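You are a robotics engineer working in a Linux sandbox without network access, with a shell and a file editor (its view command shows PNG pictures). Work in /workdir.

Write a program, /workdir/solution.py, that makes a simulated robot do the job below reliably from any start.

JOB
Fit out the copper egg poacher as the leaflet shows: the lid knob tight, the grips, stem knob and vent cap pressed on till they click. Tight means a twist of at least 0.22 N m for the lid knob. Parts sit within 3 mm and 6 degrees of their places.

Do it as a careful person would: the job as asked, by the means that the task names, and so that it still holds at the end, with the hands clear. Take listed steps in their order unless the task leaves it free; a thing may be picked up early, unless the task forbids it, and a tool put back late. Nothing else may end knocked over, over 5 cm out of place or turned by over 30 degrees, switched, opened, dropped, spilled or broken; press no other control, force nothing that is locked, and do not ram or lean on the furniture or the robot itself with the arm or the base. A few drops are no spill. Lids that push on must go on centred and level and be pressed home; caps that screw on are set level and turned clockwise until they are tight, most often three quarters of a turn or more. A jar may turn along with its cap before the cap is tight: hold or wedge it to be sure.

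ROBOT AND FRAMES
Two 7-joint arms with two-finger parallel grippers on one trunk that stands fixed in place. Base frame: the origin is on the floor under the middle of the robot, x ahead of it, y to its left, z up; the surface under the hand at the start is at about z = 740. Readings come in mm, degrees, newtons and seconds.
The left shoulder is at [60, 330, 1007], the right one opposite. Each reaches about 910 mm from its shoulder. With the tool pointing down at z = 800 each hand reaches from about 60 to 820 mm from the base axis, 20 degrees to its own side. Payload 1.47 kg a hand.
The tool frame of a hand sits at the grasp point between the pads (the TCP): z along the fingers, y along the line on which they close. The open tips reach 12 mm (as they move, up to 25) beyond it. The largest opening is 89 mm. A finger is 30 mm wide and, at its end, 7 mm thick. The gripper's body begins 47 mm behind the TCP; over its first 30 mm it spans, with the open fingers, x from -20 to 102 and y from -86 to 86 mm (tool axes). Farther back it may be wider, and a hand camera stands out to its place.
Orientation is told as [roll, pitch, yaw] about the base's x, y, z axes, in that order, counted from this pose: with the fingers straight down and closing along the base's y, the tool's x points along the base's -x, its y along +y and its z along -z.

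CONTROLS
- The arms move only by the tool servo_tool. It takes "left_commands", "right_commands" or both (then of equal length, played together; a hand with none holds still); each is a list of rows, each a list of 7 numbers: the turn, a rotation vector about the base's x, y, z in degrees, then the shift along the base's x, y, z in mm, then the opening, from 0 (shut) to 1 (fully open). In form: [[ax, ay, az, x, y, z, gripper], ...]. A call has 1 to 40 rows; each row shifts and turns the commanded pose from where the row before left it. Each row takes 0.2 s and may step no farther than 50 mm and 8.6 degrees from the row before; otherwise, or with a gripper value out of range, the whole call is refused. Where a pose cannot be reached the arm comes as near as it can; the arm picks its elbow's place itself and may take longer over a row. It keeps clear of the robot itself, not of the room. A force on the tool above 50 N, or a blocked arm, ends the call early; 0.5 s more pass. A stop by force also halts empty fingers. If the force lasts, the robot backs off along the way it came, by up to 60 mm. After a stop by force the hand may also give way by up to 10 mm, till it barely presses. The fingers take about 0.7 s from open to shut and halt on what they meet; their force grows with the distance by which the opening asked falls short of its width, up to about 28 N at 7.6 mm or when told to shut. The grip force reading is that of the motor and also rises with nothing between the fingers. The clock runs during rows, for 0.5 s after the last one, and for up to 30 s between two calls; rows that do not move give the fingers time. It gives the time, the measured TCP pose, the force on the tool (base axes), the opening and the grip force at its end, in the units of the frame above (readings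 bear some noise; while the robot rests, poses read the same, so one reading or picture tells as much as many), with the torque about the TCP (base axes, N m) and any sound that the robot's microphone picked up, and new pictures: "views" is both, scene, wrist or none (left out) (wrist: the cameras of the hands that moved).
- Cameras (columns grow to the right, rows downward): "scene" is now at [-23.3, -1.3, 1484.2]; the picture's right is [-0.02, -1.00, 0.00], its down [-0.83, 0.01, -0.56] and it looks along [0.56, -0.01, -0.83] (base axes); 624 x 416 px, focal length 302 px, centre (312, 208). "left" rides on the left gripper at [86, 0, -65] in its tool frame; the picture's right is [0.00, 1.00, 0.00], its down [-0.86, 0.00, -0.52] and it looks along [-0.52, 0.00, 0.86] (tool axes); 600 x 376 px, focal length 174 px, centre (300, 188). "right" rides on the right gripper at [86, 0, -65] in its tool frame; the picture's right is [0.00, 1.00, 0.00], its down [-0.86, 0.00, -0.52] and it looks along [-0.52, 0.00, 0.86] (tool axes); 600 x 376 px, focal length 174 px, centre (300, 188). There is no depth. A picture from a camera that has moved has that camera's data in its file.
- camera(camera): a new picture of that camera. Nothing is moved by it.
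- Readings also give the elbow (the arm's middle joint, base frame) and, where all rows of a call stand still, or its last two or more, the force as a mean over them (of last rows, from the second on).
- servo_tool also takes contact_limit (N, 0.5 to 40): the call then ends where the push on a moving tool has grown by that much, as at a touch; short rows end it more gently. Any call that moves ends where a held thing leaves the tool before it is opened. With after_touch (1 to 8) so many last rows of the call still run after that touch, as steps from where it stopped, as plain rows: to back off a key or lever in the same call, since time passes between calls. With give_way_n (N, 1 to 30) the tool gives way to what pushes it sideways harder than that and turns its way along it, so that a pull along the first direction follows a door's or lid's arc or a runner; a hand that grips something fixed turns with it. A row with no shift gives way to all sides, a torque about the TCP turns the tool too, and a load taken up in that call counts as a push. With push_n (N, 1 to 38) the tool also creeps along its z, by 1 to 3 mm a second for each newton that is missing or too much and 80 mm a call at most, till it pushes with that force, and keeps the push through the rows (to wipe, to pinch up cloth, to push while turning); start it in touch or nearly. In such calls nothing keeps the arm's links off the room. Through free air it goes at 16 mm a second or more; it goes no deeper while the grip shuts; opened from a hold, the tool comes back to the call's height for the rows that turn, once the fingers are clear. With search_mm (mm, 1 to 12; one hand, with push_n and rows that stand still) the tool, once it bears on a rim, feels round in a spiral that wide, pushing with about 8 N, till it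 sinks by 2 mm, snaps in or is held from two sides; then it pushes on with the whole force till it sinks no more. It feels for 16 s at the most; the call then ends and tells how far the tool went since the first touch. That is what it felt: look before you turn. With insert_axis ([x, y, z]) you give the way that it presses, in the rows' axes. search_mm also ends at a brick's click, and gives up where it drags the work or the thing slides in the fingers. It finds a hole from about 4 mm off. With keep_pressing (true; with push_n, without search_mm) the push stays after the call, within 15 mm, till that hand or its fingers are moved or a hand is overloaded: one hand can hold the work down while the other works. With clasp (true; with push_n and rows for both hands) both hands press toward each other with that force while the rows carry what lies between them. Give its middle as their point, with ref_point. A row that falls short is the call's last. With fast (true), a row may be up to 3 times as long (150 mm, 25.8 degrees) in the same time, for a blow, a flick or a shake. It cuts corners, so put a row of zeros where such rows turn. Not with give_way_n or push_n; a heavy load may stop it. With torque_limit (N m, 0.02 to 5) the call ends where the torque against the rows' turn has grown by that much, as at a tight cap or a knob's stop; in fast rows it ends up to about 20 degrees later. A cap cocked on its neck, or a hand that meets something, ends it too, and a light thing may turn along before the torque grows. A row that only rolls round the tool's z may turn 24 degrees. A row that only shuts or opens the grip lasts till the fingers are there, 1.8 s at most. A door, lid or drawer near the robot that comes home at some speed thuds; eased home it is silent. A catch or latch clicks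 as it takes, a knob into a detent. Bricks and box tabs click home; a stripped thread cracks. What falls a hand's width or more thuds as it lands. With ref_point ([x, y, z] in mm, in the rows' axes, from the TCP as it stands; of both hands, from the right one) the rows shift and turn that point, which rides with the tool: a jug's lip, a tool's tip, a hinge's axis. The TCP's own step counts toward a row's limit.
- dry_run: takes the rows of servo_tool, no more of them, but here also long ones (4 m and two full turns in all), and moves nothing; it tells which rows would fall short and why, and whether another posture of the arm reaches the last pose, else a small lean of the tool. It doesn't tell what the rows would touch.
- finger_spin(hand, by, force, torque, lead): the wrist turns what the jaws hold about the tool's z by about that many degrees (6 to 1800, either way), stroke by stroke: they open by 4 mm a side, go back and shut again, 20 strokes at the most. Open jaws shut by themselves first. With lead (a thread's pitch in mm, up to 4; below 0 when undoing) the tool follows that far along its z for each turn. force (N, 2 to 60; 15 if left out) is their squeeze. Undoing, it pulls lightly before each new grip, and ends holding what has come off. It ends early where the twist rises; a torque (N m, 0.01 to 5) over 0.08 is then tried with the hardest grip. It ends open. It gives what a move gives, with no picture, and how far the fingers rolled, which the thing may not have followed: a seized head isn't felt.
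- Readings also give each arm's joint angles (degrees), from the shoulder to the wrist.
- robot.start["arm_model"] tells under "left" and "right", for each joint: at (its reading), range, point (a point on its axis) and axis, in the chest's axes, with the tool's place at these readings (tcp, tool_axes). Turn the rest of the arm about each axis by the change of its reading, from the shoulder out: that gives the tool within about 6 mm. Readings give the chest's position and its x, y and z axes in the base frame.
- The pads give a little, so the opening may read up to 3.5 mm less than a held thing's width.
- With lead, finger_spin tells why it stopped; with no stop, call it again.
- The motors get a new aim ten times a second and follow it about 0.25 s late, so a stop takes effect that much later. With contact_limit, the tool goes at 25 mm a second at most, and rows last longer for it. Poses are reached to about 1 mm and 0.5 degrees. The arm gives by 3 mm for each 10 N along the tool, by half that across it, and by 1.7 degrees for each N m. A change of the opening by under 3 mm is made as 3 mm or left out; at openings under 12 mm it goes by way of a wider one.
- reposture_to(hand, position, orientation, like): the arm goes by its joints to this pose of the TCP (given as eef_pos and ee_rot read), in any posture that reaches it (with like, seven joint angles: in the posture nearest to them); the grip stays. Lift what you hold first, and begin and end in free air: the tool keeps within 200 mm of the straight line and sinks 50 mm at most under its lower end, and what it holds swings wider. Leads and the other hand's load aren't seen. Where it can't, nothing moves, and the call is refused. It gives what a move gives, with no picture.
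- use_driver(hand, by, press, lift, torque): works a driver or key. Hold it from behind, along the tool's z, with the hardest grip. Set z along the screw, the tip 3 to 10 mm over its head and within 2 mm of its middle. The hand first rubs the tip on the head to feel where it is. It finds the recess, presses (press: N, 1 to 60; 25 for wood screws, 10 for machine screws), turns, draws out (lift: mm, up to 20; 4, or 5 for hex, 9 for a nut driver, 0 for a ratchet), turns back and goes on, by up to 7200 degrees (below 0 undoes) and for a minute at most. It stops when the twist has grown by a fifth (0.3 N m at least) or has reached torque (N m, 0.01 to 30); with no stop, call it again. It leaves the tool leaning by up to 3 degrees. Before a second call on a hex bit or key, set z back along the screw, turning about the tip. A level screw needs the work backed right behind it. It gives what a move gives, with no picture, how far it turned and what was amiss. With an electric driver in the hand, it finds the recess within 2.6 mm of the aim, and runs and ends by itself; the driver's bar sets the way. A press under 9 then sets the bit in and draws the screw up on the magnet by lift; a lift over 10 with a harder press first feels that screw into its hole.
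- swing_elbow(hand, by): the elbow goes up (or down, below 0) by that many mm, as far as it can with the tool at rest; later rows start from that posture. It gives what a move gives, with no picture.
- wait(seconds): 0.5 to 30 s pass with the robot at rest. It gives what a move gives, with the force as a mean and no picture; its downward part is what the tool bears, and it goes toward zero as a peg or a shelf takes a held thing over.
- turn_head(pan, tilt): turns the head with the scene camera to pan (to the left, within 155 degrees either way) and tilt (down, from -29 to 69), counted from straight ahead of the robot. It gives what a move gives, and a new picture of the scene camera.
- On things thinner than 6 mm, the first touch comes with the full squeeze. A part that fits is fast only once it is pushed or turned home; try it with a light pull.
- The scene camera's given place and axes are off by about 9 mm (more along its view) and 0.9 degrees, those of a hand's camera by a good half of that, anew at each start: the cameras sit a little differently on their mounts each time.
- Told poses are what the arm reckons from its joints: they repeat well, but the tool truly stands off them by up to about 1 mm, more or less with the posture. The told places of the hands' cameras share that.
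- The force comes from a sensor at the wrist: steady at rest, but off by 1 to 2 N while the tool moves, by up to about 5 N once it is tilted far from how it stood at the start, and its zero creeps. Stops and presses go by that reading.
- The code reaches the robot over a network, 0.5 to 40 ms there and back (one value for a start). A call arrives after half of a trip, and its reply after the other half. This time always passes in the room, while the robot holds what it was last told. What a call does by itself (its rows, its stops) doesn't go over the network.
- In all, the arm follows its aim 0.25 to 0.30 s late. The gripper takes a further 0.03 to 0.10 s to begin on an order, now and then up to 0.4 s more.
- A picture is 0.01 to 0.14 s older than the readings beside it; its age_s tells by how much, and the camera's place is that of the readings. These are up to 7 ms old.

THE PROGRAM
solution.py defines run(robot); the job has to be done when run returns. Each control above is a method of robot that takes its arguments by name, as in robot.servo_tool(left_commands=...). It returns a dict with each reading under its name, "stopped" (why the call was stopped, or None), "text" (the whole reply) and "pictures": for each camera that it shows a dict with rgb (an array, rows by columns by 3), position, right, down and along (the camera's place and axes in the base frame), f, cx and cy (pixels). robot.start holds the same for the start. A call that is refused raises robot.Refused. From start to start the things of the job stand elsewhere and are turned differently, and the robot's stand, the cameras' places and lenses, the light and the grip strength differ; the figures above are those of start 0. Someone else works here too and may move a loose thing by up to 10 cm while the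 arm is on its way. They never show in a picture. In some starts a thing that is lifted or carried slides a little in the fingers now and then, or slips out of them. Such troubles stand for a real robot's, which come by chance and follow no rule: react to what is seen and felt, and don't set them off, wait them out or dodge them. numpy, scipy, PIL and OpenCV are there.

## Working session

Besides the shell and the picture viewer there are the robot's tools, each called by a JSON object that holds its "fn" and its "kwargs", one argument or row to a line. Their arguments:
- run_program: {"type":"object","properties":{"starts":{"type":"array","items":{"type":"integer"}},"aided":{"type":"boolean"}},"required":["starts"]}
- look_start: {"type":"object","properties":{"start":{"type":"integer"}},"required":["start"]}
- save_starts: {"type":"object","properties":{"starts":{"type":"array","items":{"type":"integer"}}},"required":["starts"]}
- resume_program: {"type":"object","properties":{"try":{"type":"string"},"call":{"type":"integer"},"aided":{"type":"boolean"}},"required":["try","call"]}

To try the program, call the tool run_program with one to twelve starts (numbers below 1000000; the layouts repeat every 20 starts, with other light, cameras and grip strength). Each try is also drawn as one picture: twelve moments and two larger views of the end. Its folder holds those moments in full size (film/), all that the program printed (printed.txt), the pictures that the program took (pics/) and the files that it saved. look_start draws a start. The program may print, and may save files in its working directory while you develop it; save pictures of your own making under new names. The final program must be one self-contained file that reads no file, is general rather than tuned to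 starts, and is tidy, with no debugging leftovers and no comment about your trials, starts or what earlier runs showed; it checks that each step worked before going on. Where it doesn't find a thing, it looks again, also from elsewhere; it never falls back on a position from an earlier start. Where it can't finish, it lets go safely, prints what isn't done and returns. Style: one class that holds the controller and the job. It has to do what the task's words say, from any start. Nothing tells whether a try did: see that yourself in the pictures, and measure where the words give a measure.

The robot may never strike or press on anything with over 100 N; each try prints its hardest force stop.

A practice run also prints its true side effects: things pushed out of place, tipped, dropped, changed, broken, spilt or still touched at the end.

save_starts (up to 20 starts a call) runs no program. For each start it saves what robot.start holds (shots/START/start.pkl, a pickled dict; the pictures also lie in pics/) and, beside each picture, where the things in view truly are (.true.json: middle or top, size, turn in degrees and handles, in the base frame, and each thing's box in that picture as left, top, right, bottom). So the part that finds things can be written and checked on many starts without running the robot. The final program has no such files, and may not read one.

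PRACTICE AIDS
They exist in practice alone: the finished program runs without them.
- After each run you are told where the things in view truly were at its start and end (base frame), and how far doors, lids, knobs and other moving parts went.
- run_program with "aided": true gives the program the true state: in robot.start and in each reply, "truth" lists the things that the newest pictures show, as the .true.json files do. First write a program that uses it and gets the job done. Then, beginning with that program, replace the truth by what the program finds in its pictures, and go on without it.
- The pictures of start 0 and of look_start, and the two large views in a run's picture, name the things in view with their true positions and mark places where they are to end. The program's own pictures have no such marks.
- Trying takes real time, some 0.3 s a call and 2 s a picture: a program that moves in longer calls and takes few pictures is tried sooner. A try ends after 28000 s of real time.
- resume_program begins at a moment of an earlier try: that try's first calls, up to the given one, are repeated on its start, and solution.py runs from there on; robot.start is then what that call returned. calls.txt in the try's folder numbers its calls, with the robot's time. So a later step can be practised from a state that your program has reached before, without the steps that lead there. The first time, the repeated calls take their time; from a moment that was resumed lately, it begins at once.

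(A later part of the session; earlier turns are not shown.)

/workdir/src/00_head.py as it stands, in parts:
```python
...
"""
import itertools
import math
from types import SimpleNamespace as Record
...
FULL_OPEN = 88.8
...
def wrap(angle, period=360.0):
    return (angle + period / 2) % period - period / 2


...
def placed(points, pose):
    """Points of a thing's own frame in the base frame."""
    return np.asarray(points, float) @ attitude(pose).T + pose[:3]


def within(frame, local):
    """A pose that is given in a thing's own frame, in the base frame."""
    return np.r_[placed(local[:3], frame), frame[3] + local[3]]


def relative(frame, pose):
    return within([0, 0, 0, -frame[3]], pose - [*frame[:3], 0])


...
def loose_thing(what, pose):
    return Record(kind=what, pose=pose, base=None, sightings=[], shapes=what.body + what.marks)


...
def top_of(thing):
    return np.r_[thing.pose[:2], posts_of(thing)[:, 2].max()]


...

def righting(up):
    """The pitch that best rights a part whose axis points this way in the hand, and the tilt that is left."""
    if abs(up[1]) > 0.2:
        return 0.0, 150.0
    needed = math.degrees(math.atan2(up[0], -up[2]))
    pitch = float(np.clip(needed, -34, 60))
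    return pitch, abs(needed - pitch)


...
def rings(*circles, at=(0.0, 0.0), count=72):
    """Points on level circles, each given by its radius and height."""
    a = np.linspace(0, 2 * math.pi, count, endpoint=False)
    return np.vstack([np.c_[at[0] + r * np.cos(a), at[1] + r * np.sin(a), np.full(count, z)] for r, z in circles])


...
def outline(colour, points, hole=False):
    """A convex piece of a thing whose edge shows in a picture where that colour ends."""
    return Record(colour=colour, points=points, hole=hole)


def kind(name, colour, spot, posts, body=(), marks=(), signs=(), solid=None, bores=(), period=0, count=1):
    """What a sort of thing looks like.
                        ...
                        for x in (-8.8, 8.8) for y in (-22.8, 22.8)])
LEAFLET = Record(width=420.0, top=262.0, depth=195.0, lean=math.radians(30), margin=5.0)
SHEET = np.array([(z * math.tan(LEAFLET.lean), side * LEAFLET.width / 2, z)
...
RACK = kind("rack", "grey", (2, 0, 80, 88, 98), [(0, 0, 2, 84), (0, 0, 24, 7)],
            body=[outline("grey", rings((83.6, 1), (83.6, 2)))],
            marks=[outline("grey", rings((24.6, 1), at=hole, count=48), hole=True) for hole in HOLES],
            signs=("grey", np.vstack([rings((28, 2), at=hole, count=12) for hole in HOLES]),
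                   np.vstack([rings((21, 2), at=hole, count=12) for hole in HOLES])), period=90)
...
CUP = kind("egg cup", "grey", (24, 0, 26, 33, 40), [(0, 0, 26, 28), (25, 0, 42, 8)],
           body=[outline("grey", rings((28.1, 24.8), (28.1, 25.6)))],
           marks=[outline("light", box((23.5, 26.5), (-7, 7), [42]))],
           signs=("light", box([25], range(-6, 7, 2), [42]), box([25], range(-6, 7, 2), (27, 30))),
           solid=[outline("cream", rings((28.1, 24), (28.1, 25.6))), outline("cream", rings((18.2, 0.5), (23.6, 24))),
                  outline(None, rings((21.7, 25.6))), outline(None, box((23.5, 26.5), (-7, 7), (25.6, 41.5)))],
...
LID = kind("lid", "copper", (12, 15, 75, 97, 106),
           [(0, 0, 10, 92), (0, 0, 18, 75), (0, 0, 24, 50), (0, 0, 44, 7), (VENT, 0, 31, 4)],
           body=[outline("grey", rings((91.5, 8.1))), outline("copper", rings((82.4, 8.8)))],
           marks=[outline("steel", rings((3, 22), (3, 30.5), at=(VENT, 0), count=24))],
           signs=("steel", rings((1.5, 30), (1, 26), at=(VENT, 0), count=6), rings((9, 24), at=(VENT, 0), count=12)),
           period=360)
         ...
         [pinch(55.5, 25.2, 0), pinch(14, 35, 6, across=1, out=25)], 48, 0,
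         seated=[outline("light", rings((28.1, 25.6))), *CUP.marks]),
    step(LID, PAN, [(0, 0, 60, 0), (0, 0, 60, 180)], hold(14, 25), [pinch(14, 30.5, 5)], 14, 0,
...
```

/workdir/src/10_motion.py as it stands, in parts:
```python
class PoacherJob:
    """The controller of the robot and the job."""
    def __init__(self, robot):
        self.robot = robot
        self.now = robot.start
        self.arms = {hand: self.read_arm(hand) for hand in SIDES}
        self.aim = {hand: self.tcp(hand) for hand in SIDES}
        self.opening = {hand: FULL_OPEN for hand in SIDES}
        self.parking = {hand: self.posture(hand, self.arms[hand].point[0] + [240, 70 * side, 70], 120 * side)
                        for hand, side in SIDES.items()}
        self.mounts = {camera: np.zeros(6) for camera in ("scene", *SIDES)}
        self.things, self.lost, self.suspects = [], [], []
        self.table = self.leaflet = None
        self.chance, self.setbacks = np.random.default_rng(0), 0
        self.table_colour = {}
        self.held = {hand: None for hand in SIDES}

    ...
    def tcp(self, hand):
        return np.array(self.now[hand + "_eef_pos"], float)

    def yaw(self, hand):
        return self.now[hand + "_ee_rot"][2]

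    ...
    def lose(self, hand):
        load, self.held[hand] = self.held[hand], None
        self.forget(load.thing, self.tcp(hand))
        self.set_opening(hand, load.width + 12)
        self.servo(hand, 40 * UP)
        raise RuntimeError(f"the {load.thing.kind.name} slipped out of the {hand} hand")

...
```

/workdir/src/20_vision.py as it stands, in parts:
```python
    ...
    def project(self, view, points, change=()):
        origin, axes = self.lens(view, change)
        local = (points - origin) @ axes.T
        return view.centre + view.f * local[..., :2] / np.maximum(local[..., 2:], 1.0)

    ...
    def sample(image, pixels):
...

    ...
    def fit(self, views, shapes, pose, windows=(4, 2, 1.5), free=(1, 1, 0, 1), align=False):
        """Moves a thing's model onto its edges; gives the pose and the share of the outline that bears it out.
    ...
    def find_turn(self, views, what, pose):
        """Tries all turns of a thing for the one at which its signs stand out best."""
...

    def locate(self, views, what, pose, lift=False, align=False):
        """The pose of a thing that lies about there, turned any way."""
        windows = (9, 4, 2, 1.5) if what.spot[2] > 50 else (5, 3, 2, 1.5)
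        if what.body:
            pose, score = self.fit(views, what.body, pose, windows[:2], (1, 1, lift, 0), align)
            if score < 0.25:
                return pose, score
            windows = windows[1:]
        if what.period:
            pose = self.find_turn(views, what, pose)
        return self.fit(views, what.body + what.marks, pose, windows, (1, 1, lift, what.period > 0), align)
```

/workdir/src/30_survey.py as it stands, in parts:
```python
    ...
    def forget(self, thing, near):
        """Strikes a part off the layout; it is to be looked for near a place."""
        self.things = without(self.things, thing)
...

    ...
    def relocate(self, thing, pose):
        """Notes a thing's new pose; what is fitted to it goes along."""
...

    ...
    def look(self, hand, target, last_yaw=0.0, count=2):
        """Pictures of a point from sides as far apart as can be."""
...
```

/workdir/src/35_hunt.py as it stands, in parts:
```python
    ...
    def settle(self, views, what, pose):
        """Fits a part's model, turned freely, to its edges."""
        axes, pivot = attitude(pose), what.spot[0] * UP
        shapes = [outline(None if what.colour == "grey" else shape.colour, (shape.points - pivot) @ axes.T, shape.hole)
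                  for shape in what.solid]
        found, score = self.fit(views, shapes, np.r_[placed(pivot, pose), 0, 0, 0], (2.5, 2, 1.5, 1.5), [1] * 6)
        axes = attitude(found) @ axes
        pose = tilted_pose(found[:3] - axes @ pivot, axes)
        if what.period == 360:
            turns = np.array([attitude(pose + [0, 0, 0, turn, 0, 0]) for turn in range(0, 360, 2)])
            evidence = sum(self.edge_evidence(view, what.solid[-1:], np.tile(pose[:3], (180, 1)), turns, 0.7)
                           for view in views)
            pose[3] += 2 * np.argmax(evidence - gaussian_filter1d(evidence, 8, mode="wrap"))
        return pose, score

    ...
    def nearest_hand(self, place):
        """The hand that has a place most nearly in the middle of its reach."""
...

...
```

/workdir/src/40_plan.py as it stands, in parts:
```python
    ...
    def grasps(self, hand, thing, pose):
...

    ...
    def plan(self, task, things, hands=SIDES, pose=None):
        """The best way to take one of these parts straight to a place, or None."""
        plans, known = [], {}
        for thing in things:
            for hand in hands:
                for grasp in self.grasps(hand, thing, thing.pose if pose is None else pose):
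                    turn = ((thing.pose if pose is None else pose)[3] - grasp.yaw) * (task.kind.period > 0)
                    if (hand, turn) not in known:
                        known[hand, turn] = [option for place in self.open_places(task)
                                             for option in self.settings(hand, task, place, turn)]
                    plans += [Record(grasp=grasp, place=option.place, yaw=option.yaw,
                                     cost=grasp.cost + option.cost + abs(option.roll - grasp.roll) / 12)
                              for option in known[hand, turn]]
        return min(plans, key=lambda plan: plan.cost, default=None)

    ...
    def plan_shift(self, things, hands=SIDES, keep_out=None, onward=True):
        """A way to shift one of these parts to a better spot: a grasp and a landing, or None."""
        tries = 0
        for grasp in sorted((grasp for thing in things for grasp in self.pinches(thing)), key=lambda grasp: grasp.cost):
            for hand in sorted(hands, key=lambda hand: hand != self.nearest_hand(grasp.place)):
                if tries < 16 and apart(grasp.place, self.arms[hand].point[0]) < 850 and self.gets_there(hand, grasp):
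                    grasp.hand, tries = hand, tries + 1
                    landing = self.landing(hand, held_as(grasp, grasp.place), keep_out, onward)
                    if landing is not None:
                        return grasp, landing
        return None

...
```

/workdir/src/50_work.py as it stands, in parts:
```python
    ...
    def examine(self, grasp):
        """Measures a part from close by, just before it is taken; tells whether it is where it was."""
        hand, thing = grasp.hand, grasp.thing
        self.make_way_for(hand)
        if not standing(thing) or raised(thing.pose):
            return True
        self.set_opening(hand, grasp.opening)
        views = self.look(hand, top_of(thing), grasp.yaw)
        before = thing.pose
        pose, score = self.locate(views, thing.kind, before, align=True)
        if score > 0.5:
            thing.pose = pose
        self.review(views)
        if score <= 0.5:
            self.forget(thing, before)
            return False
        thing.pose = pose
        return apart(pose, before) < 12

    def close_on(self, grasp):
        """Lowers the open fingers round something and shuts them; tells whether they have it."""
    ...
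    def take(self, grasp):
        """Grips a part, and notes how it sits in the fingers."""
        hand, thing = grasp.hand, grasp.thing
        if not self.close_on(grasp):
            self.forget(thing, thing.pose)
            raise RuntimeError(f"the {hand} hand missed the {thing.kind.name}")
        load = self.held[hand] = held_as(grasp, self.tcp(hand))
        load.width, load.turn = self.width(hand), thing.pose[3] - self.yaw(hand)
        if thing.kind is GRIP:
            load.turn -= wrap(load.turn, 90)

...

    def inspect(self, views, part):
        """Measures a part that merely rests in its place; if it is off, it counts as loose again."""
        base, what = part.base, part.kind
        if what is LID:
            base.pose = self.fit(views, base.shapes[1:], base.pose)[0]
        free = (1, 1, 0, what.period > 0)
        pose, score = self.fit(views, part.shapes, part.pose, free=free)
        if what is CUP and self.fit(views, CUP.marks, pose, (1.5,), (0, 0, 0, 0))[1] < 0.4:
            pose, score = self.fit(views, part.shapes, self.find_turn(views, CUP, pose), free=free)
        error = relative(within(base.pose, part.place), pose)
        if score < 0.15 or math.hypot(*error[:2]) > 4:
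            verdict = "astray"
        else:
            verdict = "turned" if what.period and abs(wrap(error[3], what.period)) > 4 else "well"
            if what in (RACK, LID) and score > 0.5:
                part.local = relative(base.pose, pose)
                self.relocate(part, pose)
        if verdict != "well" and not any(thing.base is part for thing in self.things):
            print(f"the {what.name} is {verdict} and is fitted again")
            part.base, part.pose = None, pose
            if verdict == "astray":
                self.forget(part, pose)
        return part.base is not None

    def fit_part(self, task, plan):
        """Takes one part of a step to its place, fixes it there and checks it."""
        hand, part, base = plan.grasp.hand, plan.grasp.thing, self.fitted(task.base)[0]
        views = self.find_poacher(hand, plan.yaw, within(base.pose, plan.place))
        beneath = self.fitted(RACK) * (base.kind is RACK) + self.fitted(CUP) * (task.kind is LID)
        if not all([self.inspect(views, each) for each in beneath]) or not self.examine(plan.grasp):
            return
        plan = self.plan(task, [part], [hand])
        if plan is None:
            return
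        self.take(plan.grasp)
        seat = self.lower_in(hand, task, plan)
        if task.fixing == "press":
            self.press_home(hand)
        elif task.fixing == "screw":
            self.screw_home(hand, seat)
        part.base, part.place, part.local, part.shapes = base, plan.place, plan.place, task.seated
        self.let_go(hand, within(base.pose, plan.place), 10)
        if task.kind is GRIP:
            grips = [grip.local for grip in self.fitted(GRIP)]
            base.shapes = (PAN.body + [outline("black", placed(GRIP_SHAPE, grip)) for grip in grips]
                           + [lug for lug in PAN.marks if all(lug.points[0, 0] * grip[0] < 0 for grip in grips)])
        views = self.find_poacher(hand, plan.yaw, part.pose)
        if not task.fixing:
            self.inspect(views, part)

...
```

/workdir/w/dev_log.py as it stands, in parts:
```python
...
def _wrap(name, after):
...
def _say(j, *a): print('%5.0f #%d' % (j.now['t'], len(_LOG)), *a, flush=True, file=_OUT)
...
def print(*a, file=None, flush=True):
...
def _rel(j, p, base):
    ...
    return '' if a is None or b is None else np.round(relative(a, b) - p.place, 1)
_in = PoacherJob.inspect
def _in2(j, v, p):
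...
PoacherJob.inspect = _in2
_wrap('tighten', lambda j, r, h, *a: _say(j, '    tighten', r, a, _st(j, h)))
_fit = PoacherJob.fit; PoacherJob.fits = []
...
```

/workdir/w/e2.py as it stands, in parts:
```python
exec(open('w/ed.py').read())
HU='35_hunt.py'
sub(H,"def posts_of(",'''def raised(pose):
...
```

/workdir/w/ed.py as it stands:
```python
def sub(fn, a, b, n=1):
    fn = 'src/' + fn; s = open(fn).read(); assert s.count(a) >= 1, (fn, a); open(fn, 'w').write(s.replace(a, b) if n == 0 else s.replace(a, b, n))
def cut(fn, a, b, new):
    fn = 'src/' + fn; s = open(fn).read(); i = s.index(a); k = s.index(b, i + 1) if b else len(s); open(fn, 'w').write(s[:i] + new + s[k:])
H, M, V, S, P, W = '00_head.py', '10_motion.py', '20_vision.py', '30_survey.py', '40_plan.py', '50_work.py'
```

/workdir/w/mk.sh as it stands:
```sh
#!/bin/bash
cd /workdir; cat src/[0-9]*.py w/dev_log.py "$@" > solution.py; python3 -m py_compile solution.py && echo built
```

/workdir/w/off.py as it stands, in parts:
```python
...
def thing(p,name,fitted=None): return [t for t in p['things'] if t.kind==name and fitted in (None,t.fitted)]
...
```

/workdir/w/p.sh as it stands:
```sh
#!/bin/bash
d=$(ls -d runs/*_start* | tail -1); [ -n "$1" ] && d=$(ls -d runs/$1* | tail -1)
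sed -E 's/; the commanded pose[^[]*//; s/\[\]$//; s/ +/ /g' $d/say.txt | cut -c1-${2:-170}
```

```bash
cd /workdir && export OMP_NUM_THREADS=1 OPENBLAS_NUM_THREADS=1 && cat > w/e4.py <<'EOF'
exec(open('w/ed.py').read())
HU='35_hunt.py'
sub(V,"    def locate(",'''    def find_tab(self, views, pose):
        """Tries all turns of a cup for the one at which the edges of its tab show best, be they light or dark."""
        poses = pose + np.arange(0, 360, 1.5)[:, None] * np.eye(len(pose))[3]
        points, evidence = np.array([placed(TAB_EDGES, each) for each in poses]), 0.0
        for view in views:
            down, right = np.gradient(cv2.GaussianBlur(view.colours["light"], (0, 0), 0.6))
            steps = (right + 1j * down) ** 2 / (right ** 2 + down ** 2 + 0.03 ** 2) * view.open
            pixels = self.project(view, points)
            spans = (pixels[..., -1, :] - pixels[..., 0, :]) @ [1, -1j]
            along = self.sample(steps, pixels[..., 1:-1, :]).mean(-1) * spans ** 2 / (np.abs(spans) + 1e-6)
            evidence -= along.real @ [1, 1, 1, 1, 0.5, 0.5]
        return poses[gaussian_filter1d(evidence, 1, mode="wrap").argmax()]

    def locate(''')
sub(H,"LEAFLET = Record(",'''TAB_EDGES = np.array([np.linspace((25, y, 28), (25, y, 41), 8) for y in (-7, 7)]
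                     + [np.linspace((23.5, y, 41.7), (26.5, y, 41.7), 8) for y in (-7, 7)]
                     + [np.linspace((x, -7, 41.7), (x, 7, 41.7), 8) for x in (23.5, 26.5)])
LEAFLET = Record(''')
sub(H,'''seated=[outline("light", rings((28.1, 25.6))), *CUP.marks]),''','''seated=[outline(None, rings((28.1, 25.6))), outline(None, rings((21.7, 25.6)), hole=True)]),''')
cut(HU,"        if what.period == 360:","        return pose, score","""        if what is CUP:
            pose = self.find_tab(views, pose)
        elif what is LID:
            pose[3] = self.find_turn(views, what, pose)[3]
""")
sub(H,"base=None, sightings=[], shapes=what.body + what.marks)","base=None, shuns=None, sightings=[], shapes=what.body + what.marks)")
sub(P,'''            for hand in hands:
                for grasp in self.grasps(''','''            for hand in sorted(set(hands) - {thing.shuns}):
                for grasp in self.grasps(''')
sub(P,"for hand in sorted(hands, key=lambda hand: hand != self.nearest_hand(grasp.place)):","for hand in sorted(set(hands) - {grasp.thing.shuns}, key=lambda hand: hand != self.nearest_hand(grasp.place)):")
sub(W,'''        views = self.look(hand, top_of(thing), grasp.yaw)
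        before = thing.pose
''','''        with shunning(grasp):
            views = self.look(hand, top_of(thing), grasp.yaw)
        before = thing.pose
''')
sub(W,'''        if not self.close_on(grasp):
            self.forget(thing, thing.pose)
''','''        with shunning(grasp):
            taken = self.close_on(grasp)
        if not taken:
            self.forget(thing, thing.pose)
''')
sub(H,"def righting(",'''@contextlib.contextmanager
def shunning(grasp):
    """Leaves a part to the other hand if this one fails to get to it."""
    grasp.thing.shuns = grasp.hand
    yield
    grasp.thing.shuns = None


def righting(''')
sub(H,"import itertools\n","import contextlib\nimport itertools\n")
cut(W,"    def inspect(","    def fit_part(",'''    def judge(self, views, part):
        """The pose of a part that merely rests in its place, and what is wrong with it, if anything."""
        base, what, pose = part.base, part.kind, part.pose
        if what is LID:
            base.pose = self.fit(views, base.shapes[1:], base.pose)[0]
            pose = self.find_turn(views, what, pose)
        pose, score = self.fit(views, part.shapes, pose, (3, 2, 1.5), (1, 1, 0, what in (RACK, LID)))
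        if what is CUP:
            pose = self.find_tab(views, pose)
        error = relative(within(base.pose, part.place), pose)
        if score < 0.36 or math.hypot(*error[:2]) > 3.5:
            return pose, "astray"
        if what is LID or what is RACK and score > 0.5:
            part.local = relative(base.pose, pose)
            self.relocate(part, pose)
        return pose, "turned" if what.period and abs(wrap(error[3], what.period)) > 4 else None

    def inspect(self, hand, views, part):
        """Tells whether a part sits well; if a second look also shows that it doesn't, it counts as loose again."""
        pose, fault = self.judge(views, part)
        if fault and self.refits < 8 and not any(thing.base is part for thing in self.things):
            pose, fault = self.judge(self.look(hand, top_of(part), self.yaw(hand) + 45, 4), part)
            if fault:
                print(f"the {part.kind.name} is {fault} and is fitted again")
                part.base, part.pose, self.refits = None, pose, self.refits + 1
            if fault == "astray":
                self.forget(part, pose)
        return part.base is not None

''')
sub(W,"if not all([self.inspect(views, each) for each in beneath]) or","if not all(self.inspect(hand, views, each) for each in beneath) or")
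sub(W,"self.inspect(views, part)","self.inspect(hand, views, part)")
sub(M,"self.chance, self.setbacks = np.random.default_rng(0), 0","self.chance, self.setbacks, self.refits = np.random.default_rng(0), 0, 0")
s=open('w/dev_log.py').read()
a=s.index("_in = PoacherJob.inspect"); b=s.index("_wrap('tighten'")
s=s[:a]+'''_in = PoacherJob.judge
def _in2(j, v, p):
    base = p.base; true = _rel(j, p, base); pose, r = _in(j, v, p)
    e = relative(within(base.pose, p.place), pose); e[3] = wrap(e[3], p.kind.period or 1e-6)
    _say(j, '  OFF ' + r if r else '  sits', p.kind.name, np.round(e, 1), '%.2f' % j.last_fit[1], 'true', true); return pose, r
PoacherJob.judge = _in2
'''+s[b:]
open('w/dev_log.py','w').write(s)
EOF
python3 w/e4.py && python3 w/h2.py 3 4 9 10 15 16 17 30 33 34 42 43 47 48 50 52 62 63 65 67 68 31 36 51 | cut -c1-100; cat > w/dev_x.py <<'EOF'

_play = PoacherJob.play
_X = Record(rng=None, drops=0)
def _play2(j, hand, moves, **o):
    load = j.held[hand]
    if _X.rng is None: _X.rng = np.random.default_rng(int(j.robot.start['left_eef_pos'][0] * 10) + _SEED)
    if load is None or o or np.abs(moves[:, :2]).sum() < 40 or _X.drops >= _MAX or _X.rng.random() > _RATE.get(load.thing.kind.name, _RATE[None]):
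        return _play(j, hand, moves, **o)
    k = 1 + int(len(moves) * _X.rng.random() ** 0.6); w = load.width; _X.drops += 1
    rows = [[0., 0., t, x, y, z, 0. if i < k else min(1., (w + 14) / FULL_OPEN)] for i, (x, y, z, t) in enumerate(moves.tolist() + [[0., 0., 0., 0.]] * 3)][:min(k + 2, 40)]
    j.now = j.robot.servo_tool(**{hand + '_commands': rows}); j.aim[hand] = j.tcp(hand); j.opening[hand] = w + 14
    _say(j, 'INJECT', load.thing.kind.name, j.tcp(hand)); j.lose(hand)
PoacherJob.play = _play2
_SEED, _MAX, _RATE = 0, 6, {None: 0.33}
EOF
w/mk.sh w/dev_x.py
```

```text
 3 egg cup   t 36 z820 [ 0.4 -0.7  1.9] t 35 sc 0.75  yaw 1
 4 egg cup   t  0 z761 [-0.  -0.2  1.1] t  0 sc 0.88  yaw 1
 9 egg cup   t  0 z761 [1.2 0.3 1.1] t  1 sc 0.86  yaw 0
10 egg cup   t 69 z765 [ 1.4 -1.1 -0.3] t 67 sc 0.71  yaw -0
15 egg cup   t 69 z765 [-0.1 -0.9  0. ] t 68 sc 0.80  yaw 1
16 egg cup   t 69 z765 [-0.7 -0.6  0.7] t 68 sc 0.70  yaw -1
17 egg cup   t  0 z761 [ 0.3 -0.2  1.5] t  0 sc 0.95  yaw 1
30 egg cup   t  0 z782 [ 0.8 -0.5  0.9] t  1 sc 0.71  yaw 1
33 egg cup   t  0 z782 [0.  0.4 2. ] t  1 sc 0.78  yaw -1
34 egg cup   t  0 z782 [-1.1  3.8 20.5] t 28 sc 0.84  yaw 16
42 egg cup   t  0 z761 [-1.6 -0.9  1.8] t  0 sc 0.89  yaw 0
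43 egg cup   t 44 z795 [-0.6 -1.8  1.9] t 42 sc 0.64  yaw 0
47 egg cup   t  0 z761 [-0.4  0.4  1.2] t  1 sc 0.80  yaw -0
48 egg cup   t 39 z796 [-0.9 -0.5  0.6] t 40 sc 0.73  yaw -0
50 egg cup   t  0 z782 [ 0.6 -0.9  1.9] t  0 sc 0.90  yaw -1
52 egg cup   t 37 z796 [ 0.9 -1.2  1.3] t 38 sc 0.71  yaw 0
62 egg cup   t 69 z800 [-0.1  0.8  0.2] t 67 sc 0.66  yaw -2
63 egg cup   t 80 z807 [ 0.7 -0.8 -0.6] t 81 sc 0.71  yaw 0
65 egg cup   t  0 z782 [-0.  -0.   2.3] t  0 sc 0.79  yaw -1
67 egg cup   t 34 z796 [-1.6 -1.   1. ] t 35 sc 0.89  yaw -0
68 egg cup   t 37 z796 [-0.3  1.1  1. ] t 37 sc 0.87  yaw 0
31 lid       t  0 z762 [ 0.3  0.1 -0.5] t  1 sc 0.82  yaw -0
36 lid       t 11 z827 [0.2 1.2 1.4] t 10 sc 0.73  yaw 121
51 lid       t  0 z762 [0.7 0.2 0.8] t  0 sc 0.86  yaw 0
built
```

{"fn": "run_program", "kwargs": {
  "starts": [10,11,12,13],
  "aided": true
}}

```text
start 10: the program ran to its end; ended at 1939 s after 1001 calls; force stops 0; side effects: pan knob is still touched; picture: runs/041_start10/film.png
truly, at the start (base frame, mm): copper pan middle [401.0, 31.0, 773.0], turned -92.0 degrees; cup rack middle [509.0, 451.0, 752.0], turned 82.0 degrees; egg cup middle [243.0, 115.0, 761.0], turned 155.0 degrees; egg cup middle [341.0, 368.0, 761.0], turned 140.0 degrees; egg cup middle [557.0, 283.0, 761.0], turned -78.0 degrees; egg cup middle [322.0, 238.0, 761.0], turned -79.0 degrees; copper lid middle [530.0, -343.0, 762.0], turned -44.0 degrees; brass knob collar middle [464.0, -136.0, 744.0], turned 179.0 degrees; side grip middle [243.0, 342.0, 747.0], turned 64.0 degrees; side grip middle [336.0, -414.0, 747.0], turned -16.0 degrees; stem knob middle [552.0, 134.0, 747.0], turned -172.0 degrees; lid knob middle [236.0, -216.0, 753.0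], turned -174.0 degrees; vent cap middle [211.0, -323.0, 747.0], turned -19.0 degrees; leaflet middle [742.0, 26.0, 873.0], turned -92.0 degrees
truly, at the end (base frame, mm): copper pan middle [401.0, 30.0, 773.0], turned -92.0 degrees; copper lid middle [401.0, 30.0, 822.0], turned -91.0 degrees; brass knob collar middle [401.0, 30.0, 828.0], turned -153.0 degrees; side grip middle [404.0, 142.0, 802.0], turned -91.0 degrees; side grip middle [398.0, -82.0, 802.0], turned 88.0 degrees; lid knob middle [335.0, -256.0, 882.0], turned 41.0 degrees; vent cap middle [211.0, -323.0, 747.0], turned -19.0 degrees
setback: there is no clear way for the right hand
setback: the left hand missed the rack
setback: the rack slipped out of the left hand
setback: the stem knob slipped out of the left hand
setback: the left hand missed the rack
setback: the right hand can't get a look at [ 808. -138.  802.]
setback: the right hand missed the rack
setback: the egg cup slipped out of the left hand
setback: the lid knob slipped out of the left hand
setback: the lid knob slipped out of the right hand
setback: the lid knob slipped out of the right hand
setback: it found no way there; nothing moved
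setback: it found no way there; nothing moved
setback: it found no way there; nothing moved
setback: it found no way there; nothing moved
setback: it found no way there; nothing moved
while clearing the hands: it found no way there; nothing moved
not fitted: 1 x lid knob, 1 x vent cap
cpu 273

start 11: the program ran to its end; ended at 361 s after 197 calls; force stops 0; side effects: none; picture: runs/041_start11/film.png
truly, at the start (base frame, mm): copper pan middle [406.0, -80.0, 773.0], turned -92.0 degrees; cup rack middle [478.0, 219.0, 752.0], turned -98.0 degrees; egg cup middle [249.0, -116.0, 761.0], turned 82.0 degrees; egg cup middle [282.0, 205.0, 761.0], turned 12.0 degrees; egg cup middle [308.0, 359.0, 761.0], turned 111.0 degrees; egg cup middle [322.0, 110.0, 761.0], turned 64.0 degrees; copper lid middle [586.0, -415.0, 762.0], turned 75.0 degrees; brass knob collar middle [363.0, -264.0, 744.0], turned 13.0 degrees; side grip middle [263.0, 16.0, 747.0], turned -78.0 degrees; side grip middle [553.0, -195.0, 747.0], turned 1.0 degrees; stem knob middle [213.0, 290.0, 747.0], turned -175.0 degrees; lid knob middle [258.0, -187.0, 753.0], turned -83.0 degrees; vent cap middle [395.0, -383.0, 747.0], turned 84.0 degrees; leaflet middle [701.0, 18.0, 873.0], turned -90.0 degrees
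truly, at the end (base frame, mm): copper pan middle [406.0, -80.0, 773.0], turned -92.0 degrees; cup rack middle [478.0, 219.0, 752.0], turned -98.0 degrees; egg cup middle [249.0, -116.0, 761.0], turned 82.0 degrees; egg cup middle [282.0, 205.0, 761.0], turned 12.0 degrees; egg cup middle [308.0, 359.0, 761.0], turned 111.0 degrees; egg cup middle [322.0, 110.0, 761.0], turned 64.0 degrees; copper lid middle [586.0, -415.0, 762.0], turned 75.0 degrees; brass knob collar middle [363.0, -264.0, 744.0], turned 13.0 degrees; side grip middle [379.0, -95.0, 751.0], turned -132.0 degrees; side grip middle [553.0, -195.0, 747.0], turned 1.0 degrees; stem knob middle [213.0, 290.0, 747.0], turned -175.0 degrees; lid knob middle [258.0, -187.0, 753.0], turned -83.0 degrees; vent cap middle [395.0, -383.0, 747.0], turned 84.0 degrees
setback: the side grip slipped out of the right hand
setback: no hand can get hold of the side grip
setback: no hand can get hold of the side grip
setback: no hand can get hold of the side grip
setback: no hand can get hold of the side grip
setback: no hand can get hold of the side grip
setback: no hand can get hold of the side grip
setback: no hand can get hold of the side grip
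not fitted: 2 x side grip, 1 x rack, 1 x stem knob, 4 x egg cup, 1 x lid, 1 x collar, 1 x lid knob, 1 x vent cap
cpu 66

start 12: the program ran to its end; ended at 267 s after 125 calls; force stops 0; side effects: pan grip1 is still touched; picture: runs/041_start12/film.png
truly, at the start (base frame, mm): copper pan middle [465.0, 30.0, 773.0], turned -90.0 degrees; cup rack middle [588.0, 306.0, 752.0], turned -97.0 degrees; egg cup middle [390.0, 545.0, 761.0], turned 141.0 degrees; egg cup middle [419.0, 232.0, 761.0], turned 8.0 degrees; egg cup middle [308.0, 423.0, 761.0], turned -58.0 degrees; egg cup middle [606.0, 87.0, 761.0], turned -60.0 degrees; copper lid middle [524.0, -301.0, 762.0], turned -78.0 degrees; brass knob collar middle [405.0, -459.0, 744.0], turned 154.0 degrees; side grip middle [324.0, 12.0, 747.0], turned 97.0 degrees; side grip middle [280.0, -190.0, 747.0], turned 153.0 degrees; stem knob middle [394.0, 395.0, 747.0], turned 56.0 degrees; lid knob middle [300.0, -51.0, 753.0], turned 177.0 degrees; vent cap middle [340.0, -190.0, 747.0], turned 166.0 degrees
truly, at the end (base frame, mm): copper pan middle [463.0, 69.0, 773.0], turned -45.0 degrees; cup rack middle [588.0, 306.0, 752.0], turned -97.0 degrees; egg cup middle [390.0, 545.0, 761.0], turned 141.0 degrees; egg cup middle [419.0, 232.0, 761.0], turned 8.0 degrees; egg cup middle [308.0, 423.0, 761.0], turned -58.0 degrees; egg cup middle [606.0, 87.0, 761.0], turned -60.0 degrees; copper lid middle [524.0, -301.0, 762.0], turned -78.0 degrees; brass knob collar middle [405.0, -459.0, 744.0], turned 154.0 degrees; side grip middle [324.0, 12.0, 747.0], turned 97.0 degrees; side grip middle [393.0, -85.0, 882.0], turned -107.0 degrees; stem knob middle [394.0,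 395.0, 747.0], turned 56.0 degrees; lid knob middle [300.0, -51.0, 753.0], turned 177.0 degrees; vent cap middle [340.0, -190.0, 747.0], turned 166.0 degrees; leaflet middle [785.0, -90.0, 873.0], turned -82.0 degrees
setback: the side grip slipped out of the right hand
setback: there is no clear way for the right hand
setback: there is no clear way for the right hand
setback: there is no clear way for the right hand
setback: there is no clear way for the right hand
setback: there is no clear way for the right hand
setback: there is no clear way for the right hand
setback: there is no clear way for the right hand
while clearing the hands: there is no clear way for the right hand
not fitted: 2 x side grip, 1 x rack, 1 x stem knob, 4 x egg cup, 1 x lid, 1 x collar, 1 x lid knob, 1 x vent cap
cpu 76

start 13: the program ran to its end; ended at 1085 s after 510 calls; force stops 0; side effects: pan grip1 is still touched; picture: runs/041_start13/film.png
truly, at the start (base frame, mm): copper pan middle [565.0, -20.0, 773.0], turned -90.0 degrees; cup rack middle [723.0, 330.0, 752.0], turned 164.0 degrees; egg cup middle [398.0, 159.0, 761.0], turned -12.0 degrees; egg cup middle [519.0, 339.0, 761.0], turned -1.0 degrees; egg cup middle [423.0, 420.0, 761.0], turned 15.0 degrees; egg cup middle [560.0, 178.0, 761.0], turned 46.0 degrees; copper lid middle [576.0, -376.0, 762.0], turned -89.0 degrees; brass knob collar middle [467.0, -199.0, 744.0], turned -91.0 degrees; side grip middle [369.0, -38.0, 747.0], turned -174.0 degrees; side grip middle [403.0, 32.0, 747.0], turned 68.0 degrees; stem knob middle [459.0, 229.0, 747.0], turned -137.0 degrees; lid knob middle [436.0, -33.0, 753.0], turned -78.0 degrees; vent cap middle [545.0, -183.0, 747.0], turned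 -148.0 degrees
truly, at the end (base frame, mm): copper pan middle [562.0, -21.0, 773.0], turned -91.0 degrees; cup rack middle [723.0, 330.0, 752.0], turned 164.0 degrees; egg cup middle [398.0, 159.0, 761.0], turned -12.0 degrees; egg cup middle [519.0, 339.0, 761.0], turned -1.0 degrees; egg cup middle [423.0, 420.0, 761.0], turned 15.0 degrees; egg cup middle [560.0, 178.0, 761.0], turned 46.0 degrees; copper lid middle [576.0, -376.0, 762.0], turned -89.0 degrees; brass knob collar middle [467.0, -199.0, 744.0], turned -91.0 degrees; side grip middle [564.0, 91.0, 802.0], turned -91.0 degrees; side grip middle [425.0, -114.0, 863.0], turned 35.0 degrees; stem knob middle [459.0, 229.0, 747.0], turned -137.0 degrees; lid knob middle [433.0, -30.0, 753.0], turned -78.0 degrees; leaflet middle [863.0, -106.0, 873.0], turned -105.0 degrees
setback: the side grip slipped out of the left hand
setback: it found no way there; nothing moved
setback: it found no way there; nothing moved
setback: there is no clear way for the right hand
setback: there is no clear way for the right hand
setback: there is no clear way for the right hand
setback: there is no clear way for the right hand
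setback: there is no clear way for the right hand
while clearing the hands: there is no clear way for the right hand
not fitted: 1 x side grip, 1 x rack, 1 x stem knob, 4 x egg cup, 1 x lid, 1 x collar, 1 x lid knob, 1 x vent cap
cpu 185
```

```bash
cd /workdir && f(){ w/p.sh $1 190 | grep -vE "poacher \[| in \[|pressed|sits|survey" ; }; f 041_start10 | sed -n '8,200p' | grep -vE "^ ?[0-9]+ #[0-9]+ == egg|took egg" | head -90
```

```text
 173 #28 took side grip left [242.31 341.49 740. 64.55] yaw -205 lean -16 -0 off [ 9.49 0. 29.32] w 28.0
 181 #28 set down [275. 470. 740. 64.55] yaw -205 pitch -16
 181 #28 == side grip call 82
 207 #32 took side grip left [274.31 469.54 740. 65.22] yaw 245 lean 0 0 off [-0. -0. 24.5] w 56.0
 233 #35 == rack call 107
 264 #39 MISS [507.76 449.71 768.94] yaw 210 lean 0 0 width 12.9 last ('short by', array([-0.26, 0.39, 0.36]), 'w', 0.0)
setback: the left hand missed the rack
 264 #39 == rack call 121 lost rack
 276 #43 leads rack [736. 222. 782. 0.29] [460. 462. 746. 0.25] [664. 282. 830. 0.23] [700. 138. 746. 0.13]
 294 #45 identify rack [736. 222. 782.] [728. 168. 768. 164. 18. -3.] tilt 19 sc 0.36 true err [ 272.3 -295.2 27.4] tilt 0
 317 #51 identify rack [460. 462. 746.] [454. 458. 740. 171. 0. 0.] tilt 0 sc 0.98 true err [-0.9 -1.4 0.2] tilt 0
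 317 #51 == rack call 149
 354 #55 took rack left [454.06 457.73 740. 80.55] yaw 210 lean 0 0 off [-0.15 -0. 29.9 ] w 12.8
 357 #55 INJECT rack [444.3 313.1 810.6]
setback: the rack slipped out of the left hand
 360 #55 == rack call 164 lost rack
 372 #59 leads rack [448. 378. 746. 0.25] [724. 222. 758. 0.11] [628. 222. 830. 0.09] [343.64 106.76 782. 0.06]
 389 #65 identify rack [448. 378. 746.] [452. 383. 740. 157. 0. 0.] tilt 0 sc 0.99 true err [-1.4 -1.4 0.2] tilt 0
 389 #65 == rack call 185
 422 #69 took rack left [452.45 382.61 740. 66.41] yaw 210 lean 0 0 off [ 0.15 -0. 30.2 ] w 12.8
 441 #72 == stem knob call 206
 469 #76 took stem knob left [549.73 132.51 740. 19.08] yaw 150 lean 0 0 off [ 0.2 -0. 27. ] w 19.6
 472 #76 INJECT stem knob [400.3 29.2 844.1]
setback: the stem knob slipped out of the left hand
 474 #76 == stem knob call 222 lost stem knob
 486 #80 leads stem knob [403.92 26.6 802. 0.43] [404. 58. 746. 0.12] [436. 26. 746. 0.12] [395.92 -9.4 746. 0.11]
 504 #86 identify stem knob [404. 27. 802.] [396. 25. 804. -33. -66. 63.] tilt 91 sc 0.51 true err [-0.4 0.7 -2.1] tilt 0
 521 #88 identify stem knob [404. 58. 746.] [ 408. 55. 757. -125. 35. -31.] tilt 47 sc 0.40 true err [ 3.6 21.8 -44.4] tilt 0
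 538 #94 identify stem knob [436. 26. 746.] [426. 25. 754. 180. 5. 34.] tilt 34 sc 0.43 true err [ 29. -4.7 -45.9] tilt 0
 558 #100 identify stem knob [396. -9. 746.] [404. 5. 762. 83. -15. -24.] tilt 28 sc 0.47 true err [ -0.2 -22.4 -37.6] tilt 0
 558 #100 == rack call 277 lost stem knob
 576 #100 MISS [400.3 28.91 809.44] yaw 0 lean 0 0 width 12.9 last ('short by', array([ 0.3 , -0.41, -0.44]), 'w', 19.2)
setback: the left hand missed the rack
 576 #100 == rack call 284 lost stem knob lost rack
 591 #104 leads rack
 607 #110 identify rack [400. 31. 795.] [390. 29. 813. 114. 1. -7.] tilt 7 sc 0.39 true err [-12.8 -0.8 30.4] tilt 0
 630 #117 leads rack
 652 #124 leads rack [ 808. -138. 746. 0.02] [ 724. -174. 782. 0.01]
setback: the right hand can't get a look at [ 808. -138. 802.]
 652 #124 == rack call 334 lost stem knob
 666 #128 leads stem knob [403.92 26.6 802. 0.37] [419.92 62.6 746. 0.12] [431.92 10.6 746. 0.12] [384. -6. 746. 0.11]
 683 #134 identify stem knob [404. 27. 802.] [ 400. 29. 798. -159. -0. -1.] tilt 1 sc 0.80 true err [-0.8 -0.3 -1.2] tilt 0
 683 #134 == rack call 355
 705 #134 took stem knob right [ 400.25 28.68 797.79 -158.76 -0.43 -0.75] yaw -30 lean 0 0 off [ 0.04 -0. 26.91] w 20.0
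 718 #134 set down [ 515. -70. 740. -158.76] yaw -30 pitch 1
 718 #134 == rack call 366 lost stem knob
 728 #138 leads stem knob [520. -70. 746. 0.43] [511.92 -69.4 770. 0.1 ] [479.92 -49.4 846. 0.03]
 748 #142 identify stem knob [520. -70. 746.] [516. -70. 740. 18. -2. 1.] tilt 2 sc 0.90 true err [0.4 0.3 0.4] tilt 0
 748 #142 == rack call 386
 800 #157 == rack call 418 lost rack
 822 #164 leads rack
 843 #171 leads rack [ 796. -138. 746. 0.03] [ 712. -174. 794. 0.02]
 854 #173 identify rack [ 796. -138. 746.] [ 757. -115. 786. -106. -1. -33.] tilt 33 sc 0.33 true err [ 349.2 -143.4 2.4] tilt 0
 873 #179 identify rack [ 712. -174. 794.] [ 676. -137. 817. 144. -1. -65.] tilt 65 sc 0.53 true err [ 264. -165.7 28.4] tilt 0
 873 #179 == rack call 465
 898 #179 MISS [ 656.66 -136.54 841.34] yaw -1 lean 0 -0 width 12.9 last ('short by', array([-0.16, 0.34, -0.64]), 'w', 0.0)
setback: the right hand missed the rack
 898 #179 == rack call 471 lost rack
 909 #183 leads rack [511.92 46.6 818. 0.06] [451.92 70.6 746. 0.04] [ 784. -162. 746. 0.04]
 927 #189 identify rack [512. 47. 818.] [571. 34. 856. 29. 3. 60.] tilt 60 sc 0.37 true err [179.9 4.6 68.2] tilt 0
 949 #195 identify rack [452. 71. 746.] [400. 28. 782. 89. 1. 0.] tilt 1 sc 0.77 true err [-1.2 -0.8 -0.4] tilt 0
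 949 #195 == rack call 505
 949 #195 == rack call 505
 972 #195 took rack left [399.7 28.33 782. 88.95 0. 0. ] yaw 0 lean 0 0 off [ 0. 0. 27.1] w 12.8
 986 #195 set down [ 365. -220. 740. 88.95] yaw 0 pitch 0
 986 #195 == rack call 515 lost rack
 998 #199 leads rack [ 364. -222. 746. 0.24] [ 544. -138. 830. 0.04] [ 736. -174. 746. 0.03] [ 652. -198. 794. 0.02]
 1010 #205 identify rack [ 364. -222. 746.] [ 367. -221. 741. -91. 0. 0.] tilt 1 sc 0.80 true err [0.7 0.1 0.5] tilt 0
 1010 #205 == rack call 536
 1043 #209 took rack right [ 366.4 -220.74 740. -1.17] yaw 210 lean 0 0 off [-0.21 0. 29.3 ] w 12.8
 1064 #212 == stem knob call 557
 1095 #216 took stem knob left [514.52 -70.81 740. 16.74] yaw 150 lean 0 0 off [-0.07 0. 27.5 ] w 20.0
 1239 #237 INJECT egg cup [448. 75.3 879.6]
setback: the egg cup slipped out of the left hand
 1256 #241 leads egg cup [427.64 69.76 782. 0.3 ] [451.64 69.76 818. 0.23] [448. 54. 746. 0.21] [343.64 -26.24 794. 0.19]
 1272 #247 identify egg cup [428. 70. 782.] [435. 79. 781. 48. 49. -1.] tilt 49 sc 0.58 true err [-0.9 -2.2 -0.2] tilt 52
 1305 #247 set down [530. 140. 740. 59.06] yaw 59 pitch 41
 1320 #251 leads egg cup [523.64 141.76 758. 0.42] [424. -18. 770. 0.23] [355.64 -14.24 806. 0.22] [451.64 9.76 806. 0.22]
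 1336 #257 identify egg cup [524. 142. 758.] [530. 140. 740. 417. -0. 0.] tilt 0 sc 0.91 true err [-1.3 -1. -0.3] tilt 0
 1430 #271 == lid call 732
 1460 #275 took lid right [ 530.11 -343.42 740. 315.6 ] yaw 180 lean 0 0 off [ 0.11 0. 49.5 ] w 14.0
 1481 #278 == collar call 754
 1513 #282 took collar right [ 463.94 -136. 740. -29.34] yaw 150 lean 0 0 off [-0.07 0. 25.1 ] w 42.0
 1533 #285 == lid knob call 778
 1564 #289 took lid knob left [ 233.97 -215.72 740. -9.72] yaw 120 lean 0 0 off [-0.4 -0. 33.6] w 34.0
 1564 #289 ! stopped in row 7 (left hand): the held thing left the tool[] [295.5, -88.8, 833.1]
setback: the lid knob slipped out of the left hand
 1568 #289 == lid knob call 794 lost lid knob
 1580 #293 leads lid knob [ 287.5 -157.5 746. 0.26] [357.15 -50.54 761. 0.18] [379.65 -58.04 806. 0.18] [319.65 -5.54 806. 0.16]
 1597 #299 identify lid knob [ 288. -158. 746.] [ 282. -157. 738. -101. 1. 0.] tilt 1 sc 0.97 true err [-1. -0.7 -2. ] tilt 0
```

```bash
cd /workdir && f(){ w/p.sh $1 190 | grep -vE "poacher \[| in \[|pressed|sits|survey" ; }; f 041_start11 | sed -n 3,11p; f 041_start12 | sed -n 3,17p;  f 041_start13 | sed -n 5,75p | grep -v "=="
```

```text
 64 #15 == side grip call 33
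 107 #19 took side grip right [262.75 16.19 740. 101.91] yaw 282 lean 0 0 off [ 0.32 -0. 24.7 ] w 56.0
 110 #19 INJECT side grip [ 391.3 -158. 846.4]
setback: the side grip slipped out of the right hand
 112 #19 == side grip call 49 lost side grip
 123 #23 leads side grip [ 385.82 -113.16 746. 0.2 ] [ 568. -324. 746. 0.18] [ 520. -348. 746. 0.18] [ 415.82 -197.16 788. 0.17]
 140 #29 identify side grip [ 386. -113. 746.] [379. -96. 744. 49. -2. 1.] tilt 2 sc 0.70 true err [-0.2 -0.3 0.1] tilt 0
 140 #29 == side grip call 70
setback: no hand can get hold of the side grip
 62 #15 == side grip call 33
 100 #19 took side grip right [ 279.4 -190.36 740. 153.02] yaw 333 lean 0 0 off [ 0.2 0. 24.7] w 55.9
 100 #19 ! stopped in row 11 (right hand): the held thing left the tool[] [458.5, -86.9, 846.6]
setback: the side grip slipped out of the right hand
 106 #19 == side grip call 48 lost side grip
 117 #23 leads side grip [409. -93.08 746. 0.28] [379. -81.08 752. 0.27] [634. 102. 752. 0.16] [439. -51.08 752. 0.16]
 134 #29 identify side grip [409. -93. 746.] [ 393. -86. 755. -113. -162. 60.] tilt 173 sc 0.95 true err [-0.1 -0.6 0.6] tilt 180
 134 #29 == side grip call 69
 184 #33 slide True
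 184 #33 made room for side grip
 184 #33 == side grip call 92 lost side grip
 200 #37 leads side grip [406. -90. 752. 0.32] [376. -84. 746. 0.27] [ 490. -216. 746. 0.18] [444.45 -11.15 746. 0.18]
 217 #43 identify side grip [406. -90. 752.] [ 393. -86. 755. -104. -167. 47.] tilt 173 sc 0.97 true err [-0.1 -0.4 0.5] tilt 180
 217 #43 == side grip call 113
 231 #43 took side grip right [ 392.69 -86.31 754.96 -103.83 -166.63 46.68] yaw -197 lean -30 -7 off [ 8.83 0. 17.39] w 28.7
 125 #20 SEARCH [-1.5 -1.9 -5.9] [2.9 1.4 5.8] None 
 160 #24 took side grip left [403.64 30.94 740. 67.48] yaw -23 lean 0 0 off [ 0.13 0. 26.5 ] w 28.1
 168 #24 set down [380. 50. 740. 67.48] yaw -23 pitch 0
 200 #28 took side grip left [379.87 49.88 740. 67.02] yaw 67 lean 0 0 off [-0.05 0. 25.2 ] w 56.4
 203 #28 INJECT side grip [ 532.9 -106.7 847.5]
setback: the side grip slipped out of the left hand
 218 #32 leads side grip [ 490. -144. 746. 0.29] [ 472. -120. 752. 0.26] [418. 120. 758. 0.2] [406. 144. 746. 0.17]
 236 #38 identify side grip [ 490. -144. 746.] [ 482. -131. 755. 117. 41. 175.] tilt 179 sc 0.98 true err [ 0.2 -0.1 0.5] tilt 180
 256 #38 took side grip left [ 482.11 -131.07 754.97 117.46 40.65 174.67] yaw 36 lean -16 -1 off [-1.44 0. 14.48] w 55.9
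 282 #38 set down [ 413.51 -113.25 755.98 -8.66 15.73 103.24] yaw 171 pitch 60
 297 #42 leads side grip [ 418. -132. 752. 0.32] [ 424. -102. 752. 0.28] [ 508. -312. 746. 0.22] [ 496. -294. 764. 0.2]
 314 #48 identify side grip [ 418. -132. 752.] [ 426. -116. 754. -8. -13. -87.] tilt 88 sc 0.85 true err [-1. 0.4 0.3] tilt 90
 333 #48 took side grip right [ 426.36 -115.72 753.99 -8.23 -13.16 -87. ] yaw -9 lean -16 -0 off [-17.05 -0. 18.84] w 55.9
 350 #48 set down [ 423.52 -112.99 742.16 126.41 9.65 7.12] yaw 126 pitch 60
 365 #52 leads side grip [ 442. -114. 752. 0.33] [ 418. -132. 752. 0.3] [ 514. -306. 746. 0.21] [ 538. -288. 746. 0.19]
 382 #58 identify side grip [ 442. -114. 752.] [ 430. -122. 755. -73. -160. -80.] tilt 179 sc 0.94 true err [0.1 0.4 0.4] tilt 180
 402 #58 took side grip left [ 430.16 -121.68 754.86 -72.56 -160.15 -79.92] yaw 36 lean -30 1 off [ 9.18 -0. 14.82] w 28.1
 424 #58 set down [ 413.16 -113.04 767.73 -99.4 14.72 88.95] yaw 171 pitch 60
 440 #62 leads side grip [ 422.35 -120.72 782. 0.31] [ 422.35 -114.72 752. 0.24] [ 508. -312. 746. 0.21] [530.35 -96.72 746. 0.2 ]
 457 #68 identify side grip [ 422. -121. 782.] [ 428. -116. 768. -98. -13. -89.] tilt 90 sc 0.86 true err [-0.5 -0.5 -0.2] tilt 90
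 476 #68 took side grip right [ 427.9 -115.52 767.8 -98.12 -12.65 -89.02] yaw -8 lean -16 0 off [-17.35 0. 18.91] w 28.1
 488 #68 set down [ 426.73 -117.31 745.91 -143.09 -11.12 -8.35] yaw -53 pitch 60
 498 #72 leads side grip [ 436. -126. 746. 0.32] [ 418. -102. 752. 0.28] [ 514. -306. 746. 0.21] [530.35 -96.72 746. 0.19]
 518 #78 identify side grip [ 436. -126. 746.] [ 426. -115. 755. 53. 126. -126.] tilt 178 sc 0.96 true err [0.6 0. 0.3] tilt 180
 534 #78 took side grip right [ 425.79 -114.81 754.77 52.88 125.95 -126.35] yaw -53 lean -30 -2 off [ 7.35 0. 17.26] w 28.1
 548 #78 set down [ 432.21 -124.59 767.74 -143.07 -72.12 -54.21] yaw -53 pitch 60
 559 #82 leads side grip [ 434.35 -114.72 782. 0.29] [ 430. -120. 752. 0.26] [ 544. -288. 746. 0.19] [ 538. -102. 746. 0.19]
 576 #88 identify side grip [ 434. -115. 782.] [ 424. -113. 768. -145. 73. 52.] tilt 90 sc 0.82 true err [ 0.8 -0.9 -0.3] tilt 90
 592 #88 took side grip right [ 424.43 -112.82 767.74 -144.52 73.22 52.39] yaw -234 lean -16 0 off [-18.91 0. 18.91] w 28.1
 605 #88 set down [ 423.31 -112.63 745.97 -144.42 11.42 8.17] yaw -234 pitch 60
 619 #92 leads side grip [ 436. -126. 746. 0.33] [ 412. -102. 752. 0.27] [ 514. -306. 746. 0.21] [ 542.35 -102.72 746. 0.19]
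 638 #98 identify side grip [ 436. -126. 746.] [ 424. -112. 755. 88. 158. -84.] tilt 179 sc 0.97 true err [ 0.8 -0.5 0.2] tilt 180
 655 #98 took side grip right [ 423.83 -112.36 754.66 87.83 157.96 -84.36] yaw -54 lean -30 -1 off [ 7.95 -0. 15.44] w 28.3
 670 #98 set down [ 432.05 -124.71 767.77 -144.05 -73.18 -53.08] yaw -54 pitch 60
 680 #102 leads side grip [ 434.35 -114.72 782. 0.29] [ 430. -120. 752. 0.27] [ 514. -306. 746. 0.2] [ 544. -288. 746. 0.19]
 697 #108 identify side grip [ 434. -115. 782.] [ 424. -113. 768. -145. 74. 52.] tilt 90 sc 0.82 true err [ 0.6 -1.2 -0.2] tilt 90
 715 #108 took side grip right [ 424.29 -113.11 767.82 -144.83 73.63 51.89] yaw -235 lean -16 0 off [-18.52 -0. 19.23] w 28.1
 728 #108 set down [ 423.32 -112.61 745.98 -144.82 11.5 8.11] yaw -235 pitch 60
 744 #112 leads side grip [ 436. -126. 746. 0.33] [ 418. -102. 752. 0.27] [ 520. -300. 746. 0.22] [ 538. -102. 746. 0.19]
 763 #118 identify side grip [ 436. -126. 746.] [ 425. -113. 755. 59. 130. -121.] tilt 178 sc 0.98 true err [ 0.5 -0.1 0.2] tilt 180
 782 #118 took side grip left [ 424.65 -112.9 754.67 58.7 130.49 -121.2 ] yaw 36 lean -8 -0 off [-8.72 -0. 11.96] w 55.9
setback: it found no way there; nothing moved
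 815 #118 set down [ 413.89 -113.15 756.56 170.53 18.12 108.63] yaw 171 pitch 60
 834 #122 leads side grip [ 418. -132. 746. 0.28] [422.35 -96.72 752. 0.27] [ 508. -312. 746. 0.2] [ 538. -102. 746. 0.18]
 850 #128 identify side grip [ 418. -132. 746.] [ 424. -115. 754. -9. -14. -88.] tilt 89 sc 0.75 true err [-0.6 -0.1 -0.2] tilt 90
 870 #128 took side grip right [ 423.76 -115.33 753.61 -9.3 -14.45 -87.5 ] yaw -9 lean -16 -0 off [-17.09 0. 18.94] w 55.9
 882 #128 set down [ 426.54 -117.14 742.3 -54.37 -10.31 -7.39] yaw -54 pitch 60
```

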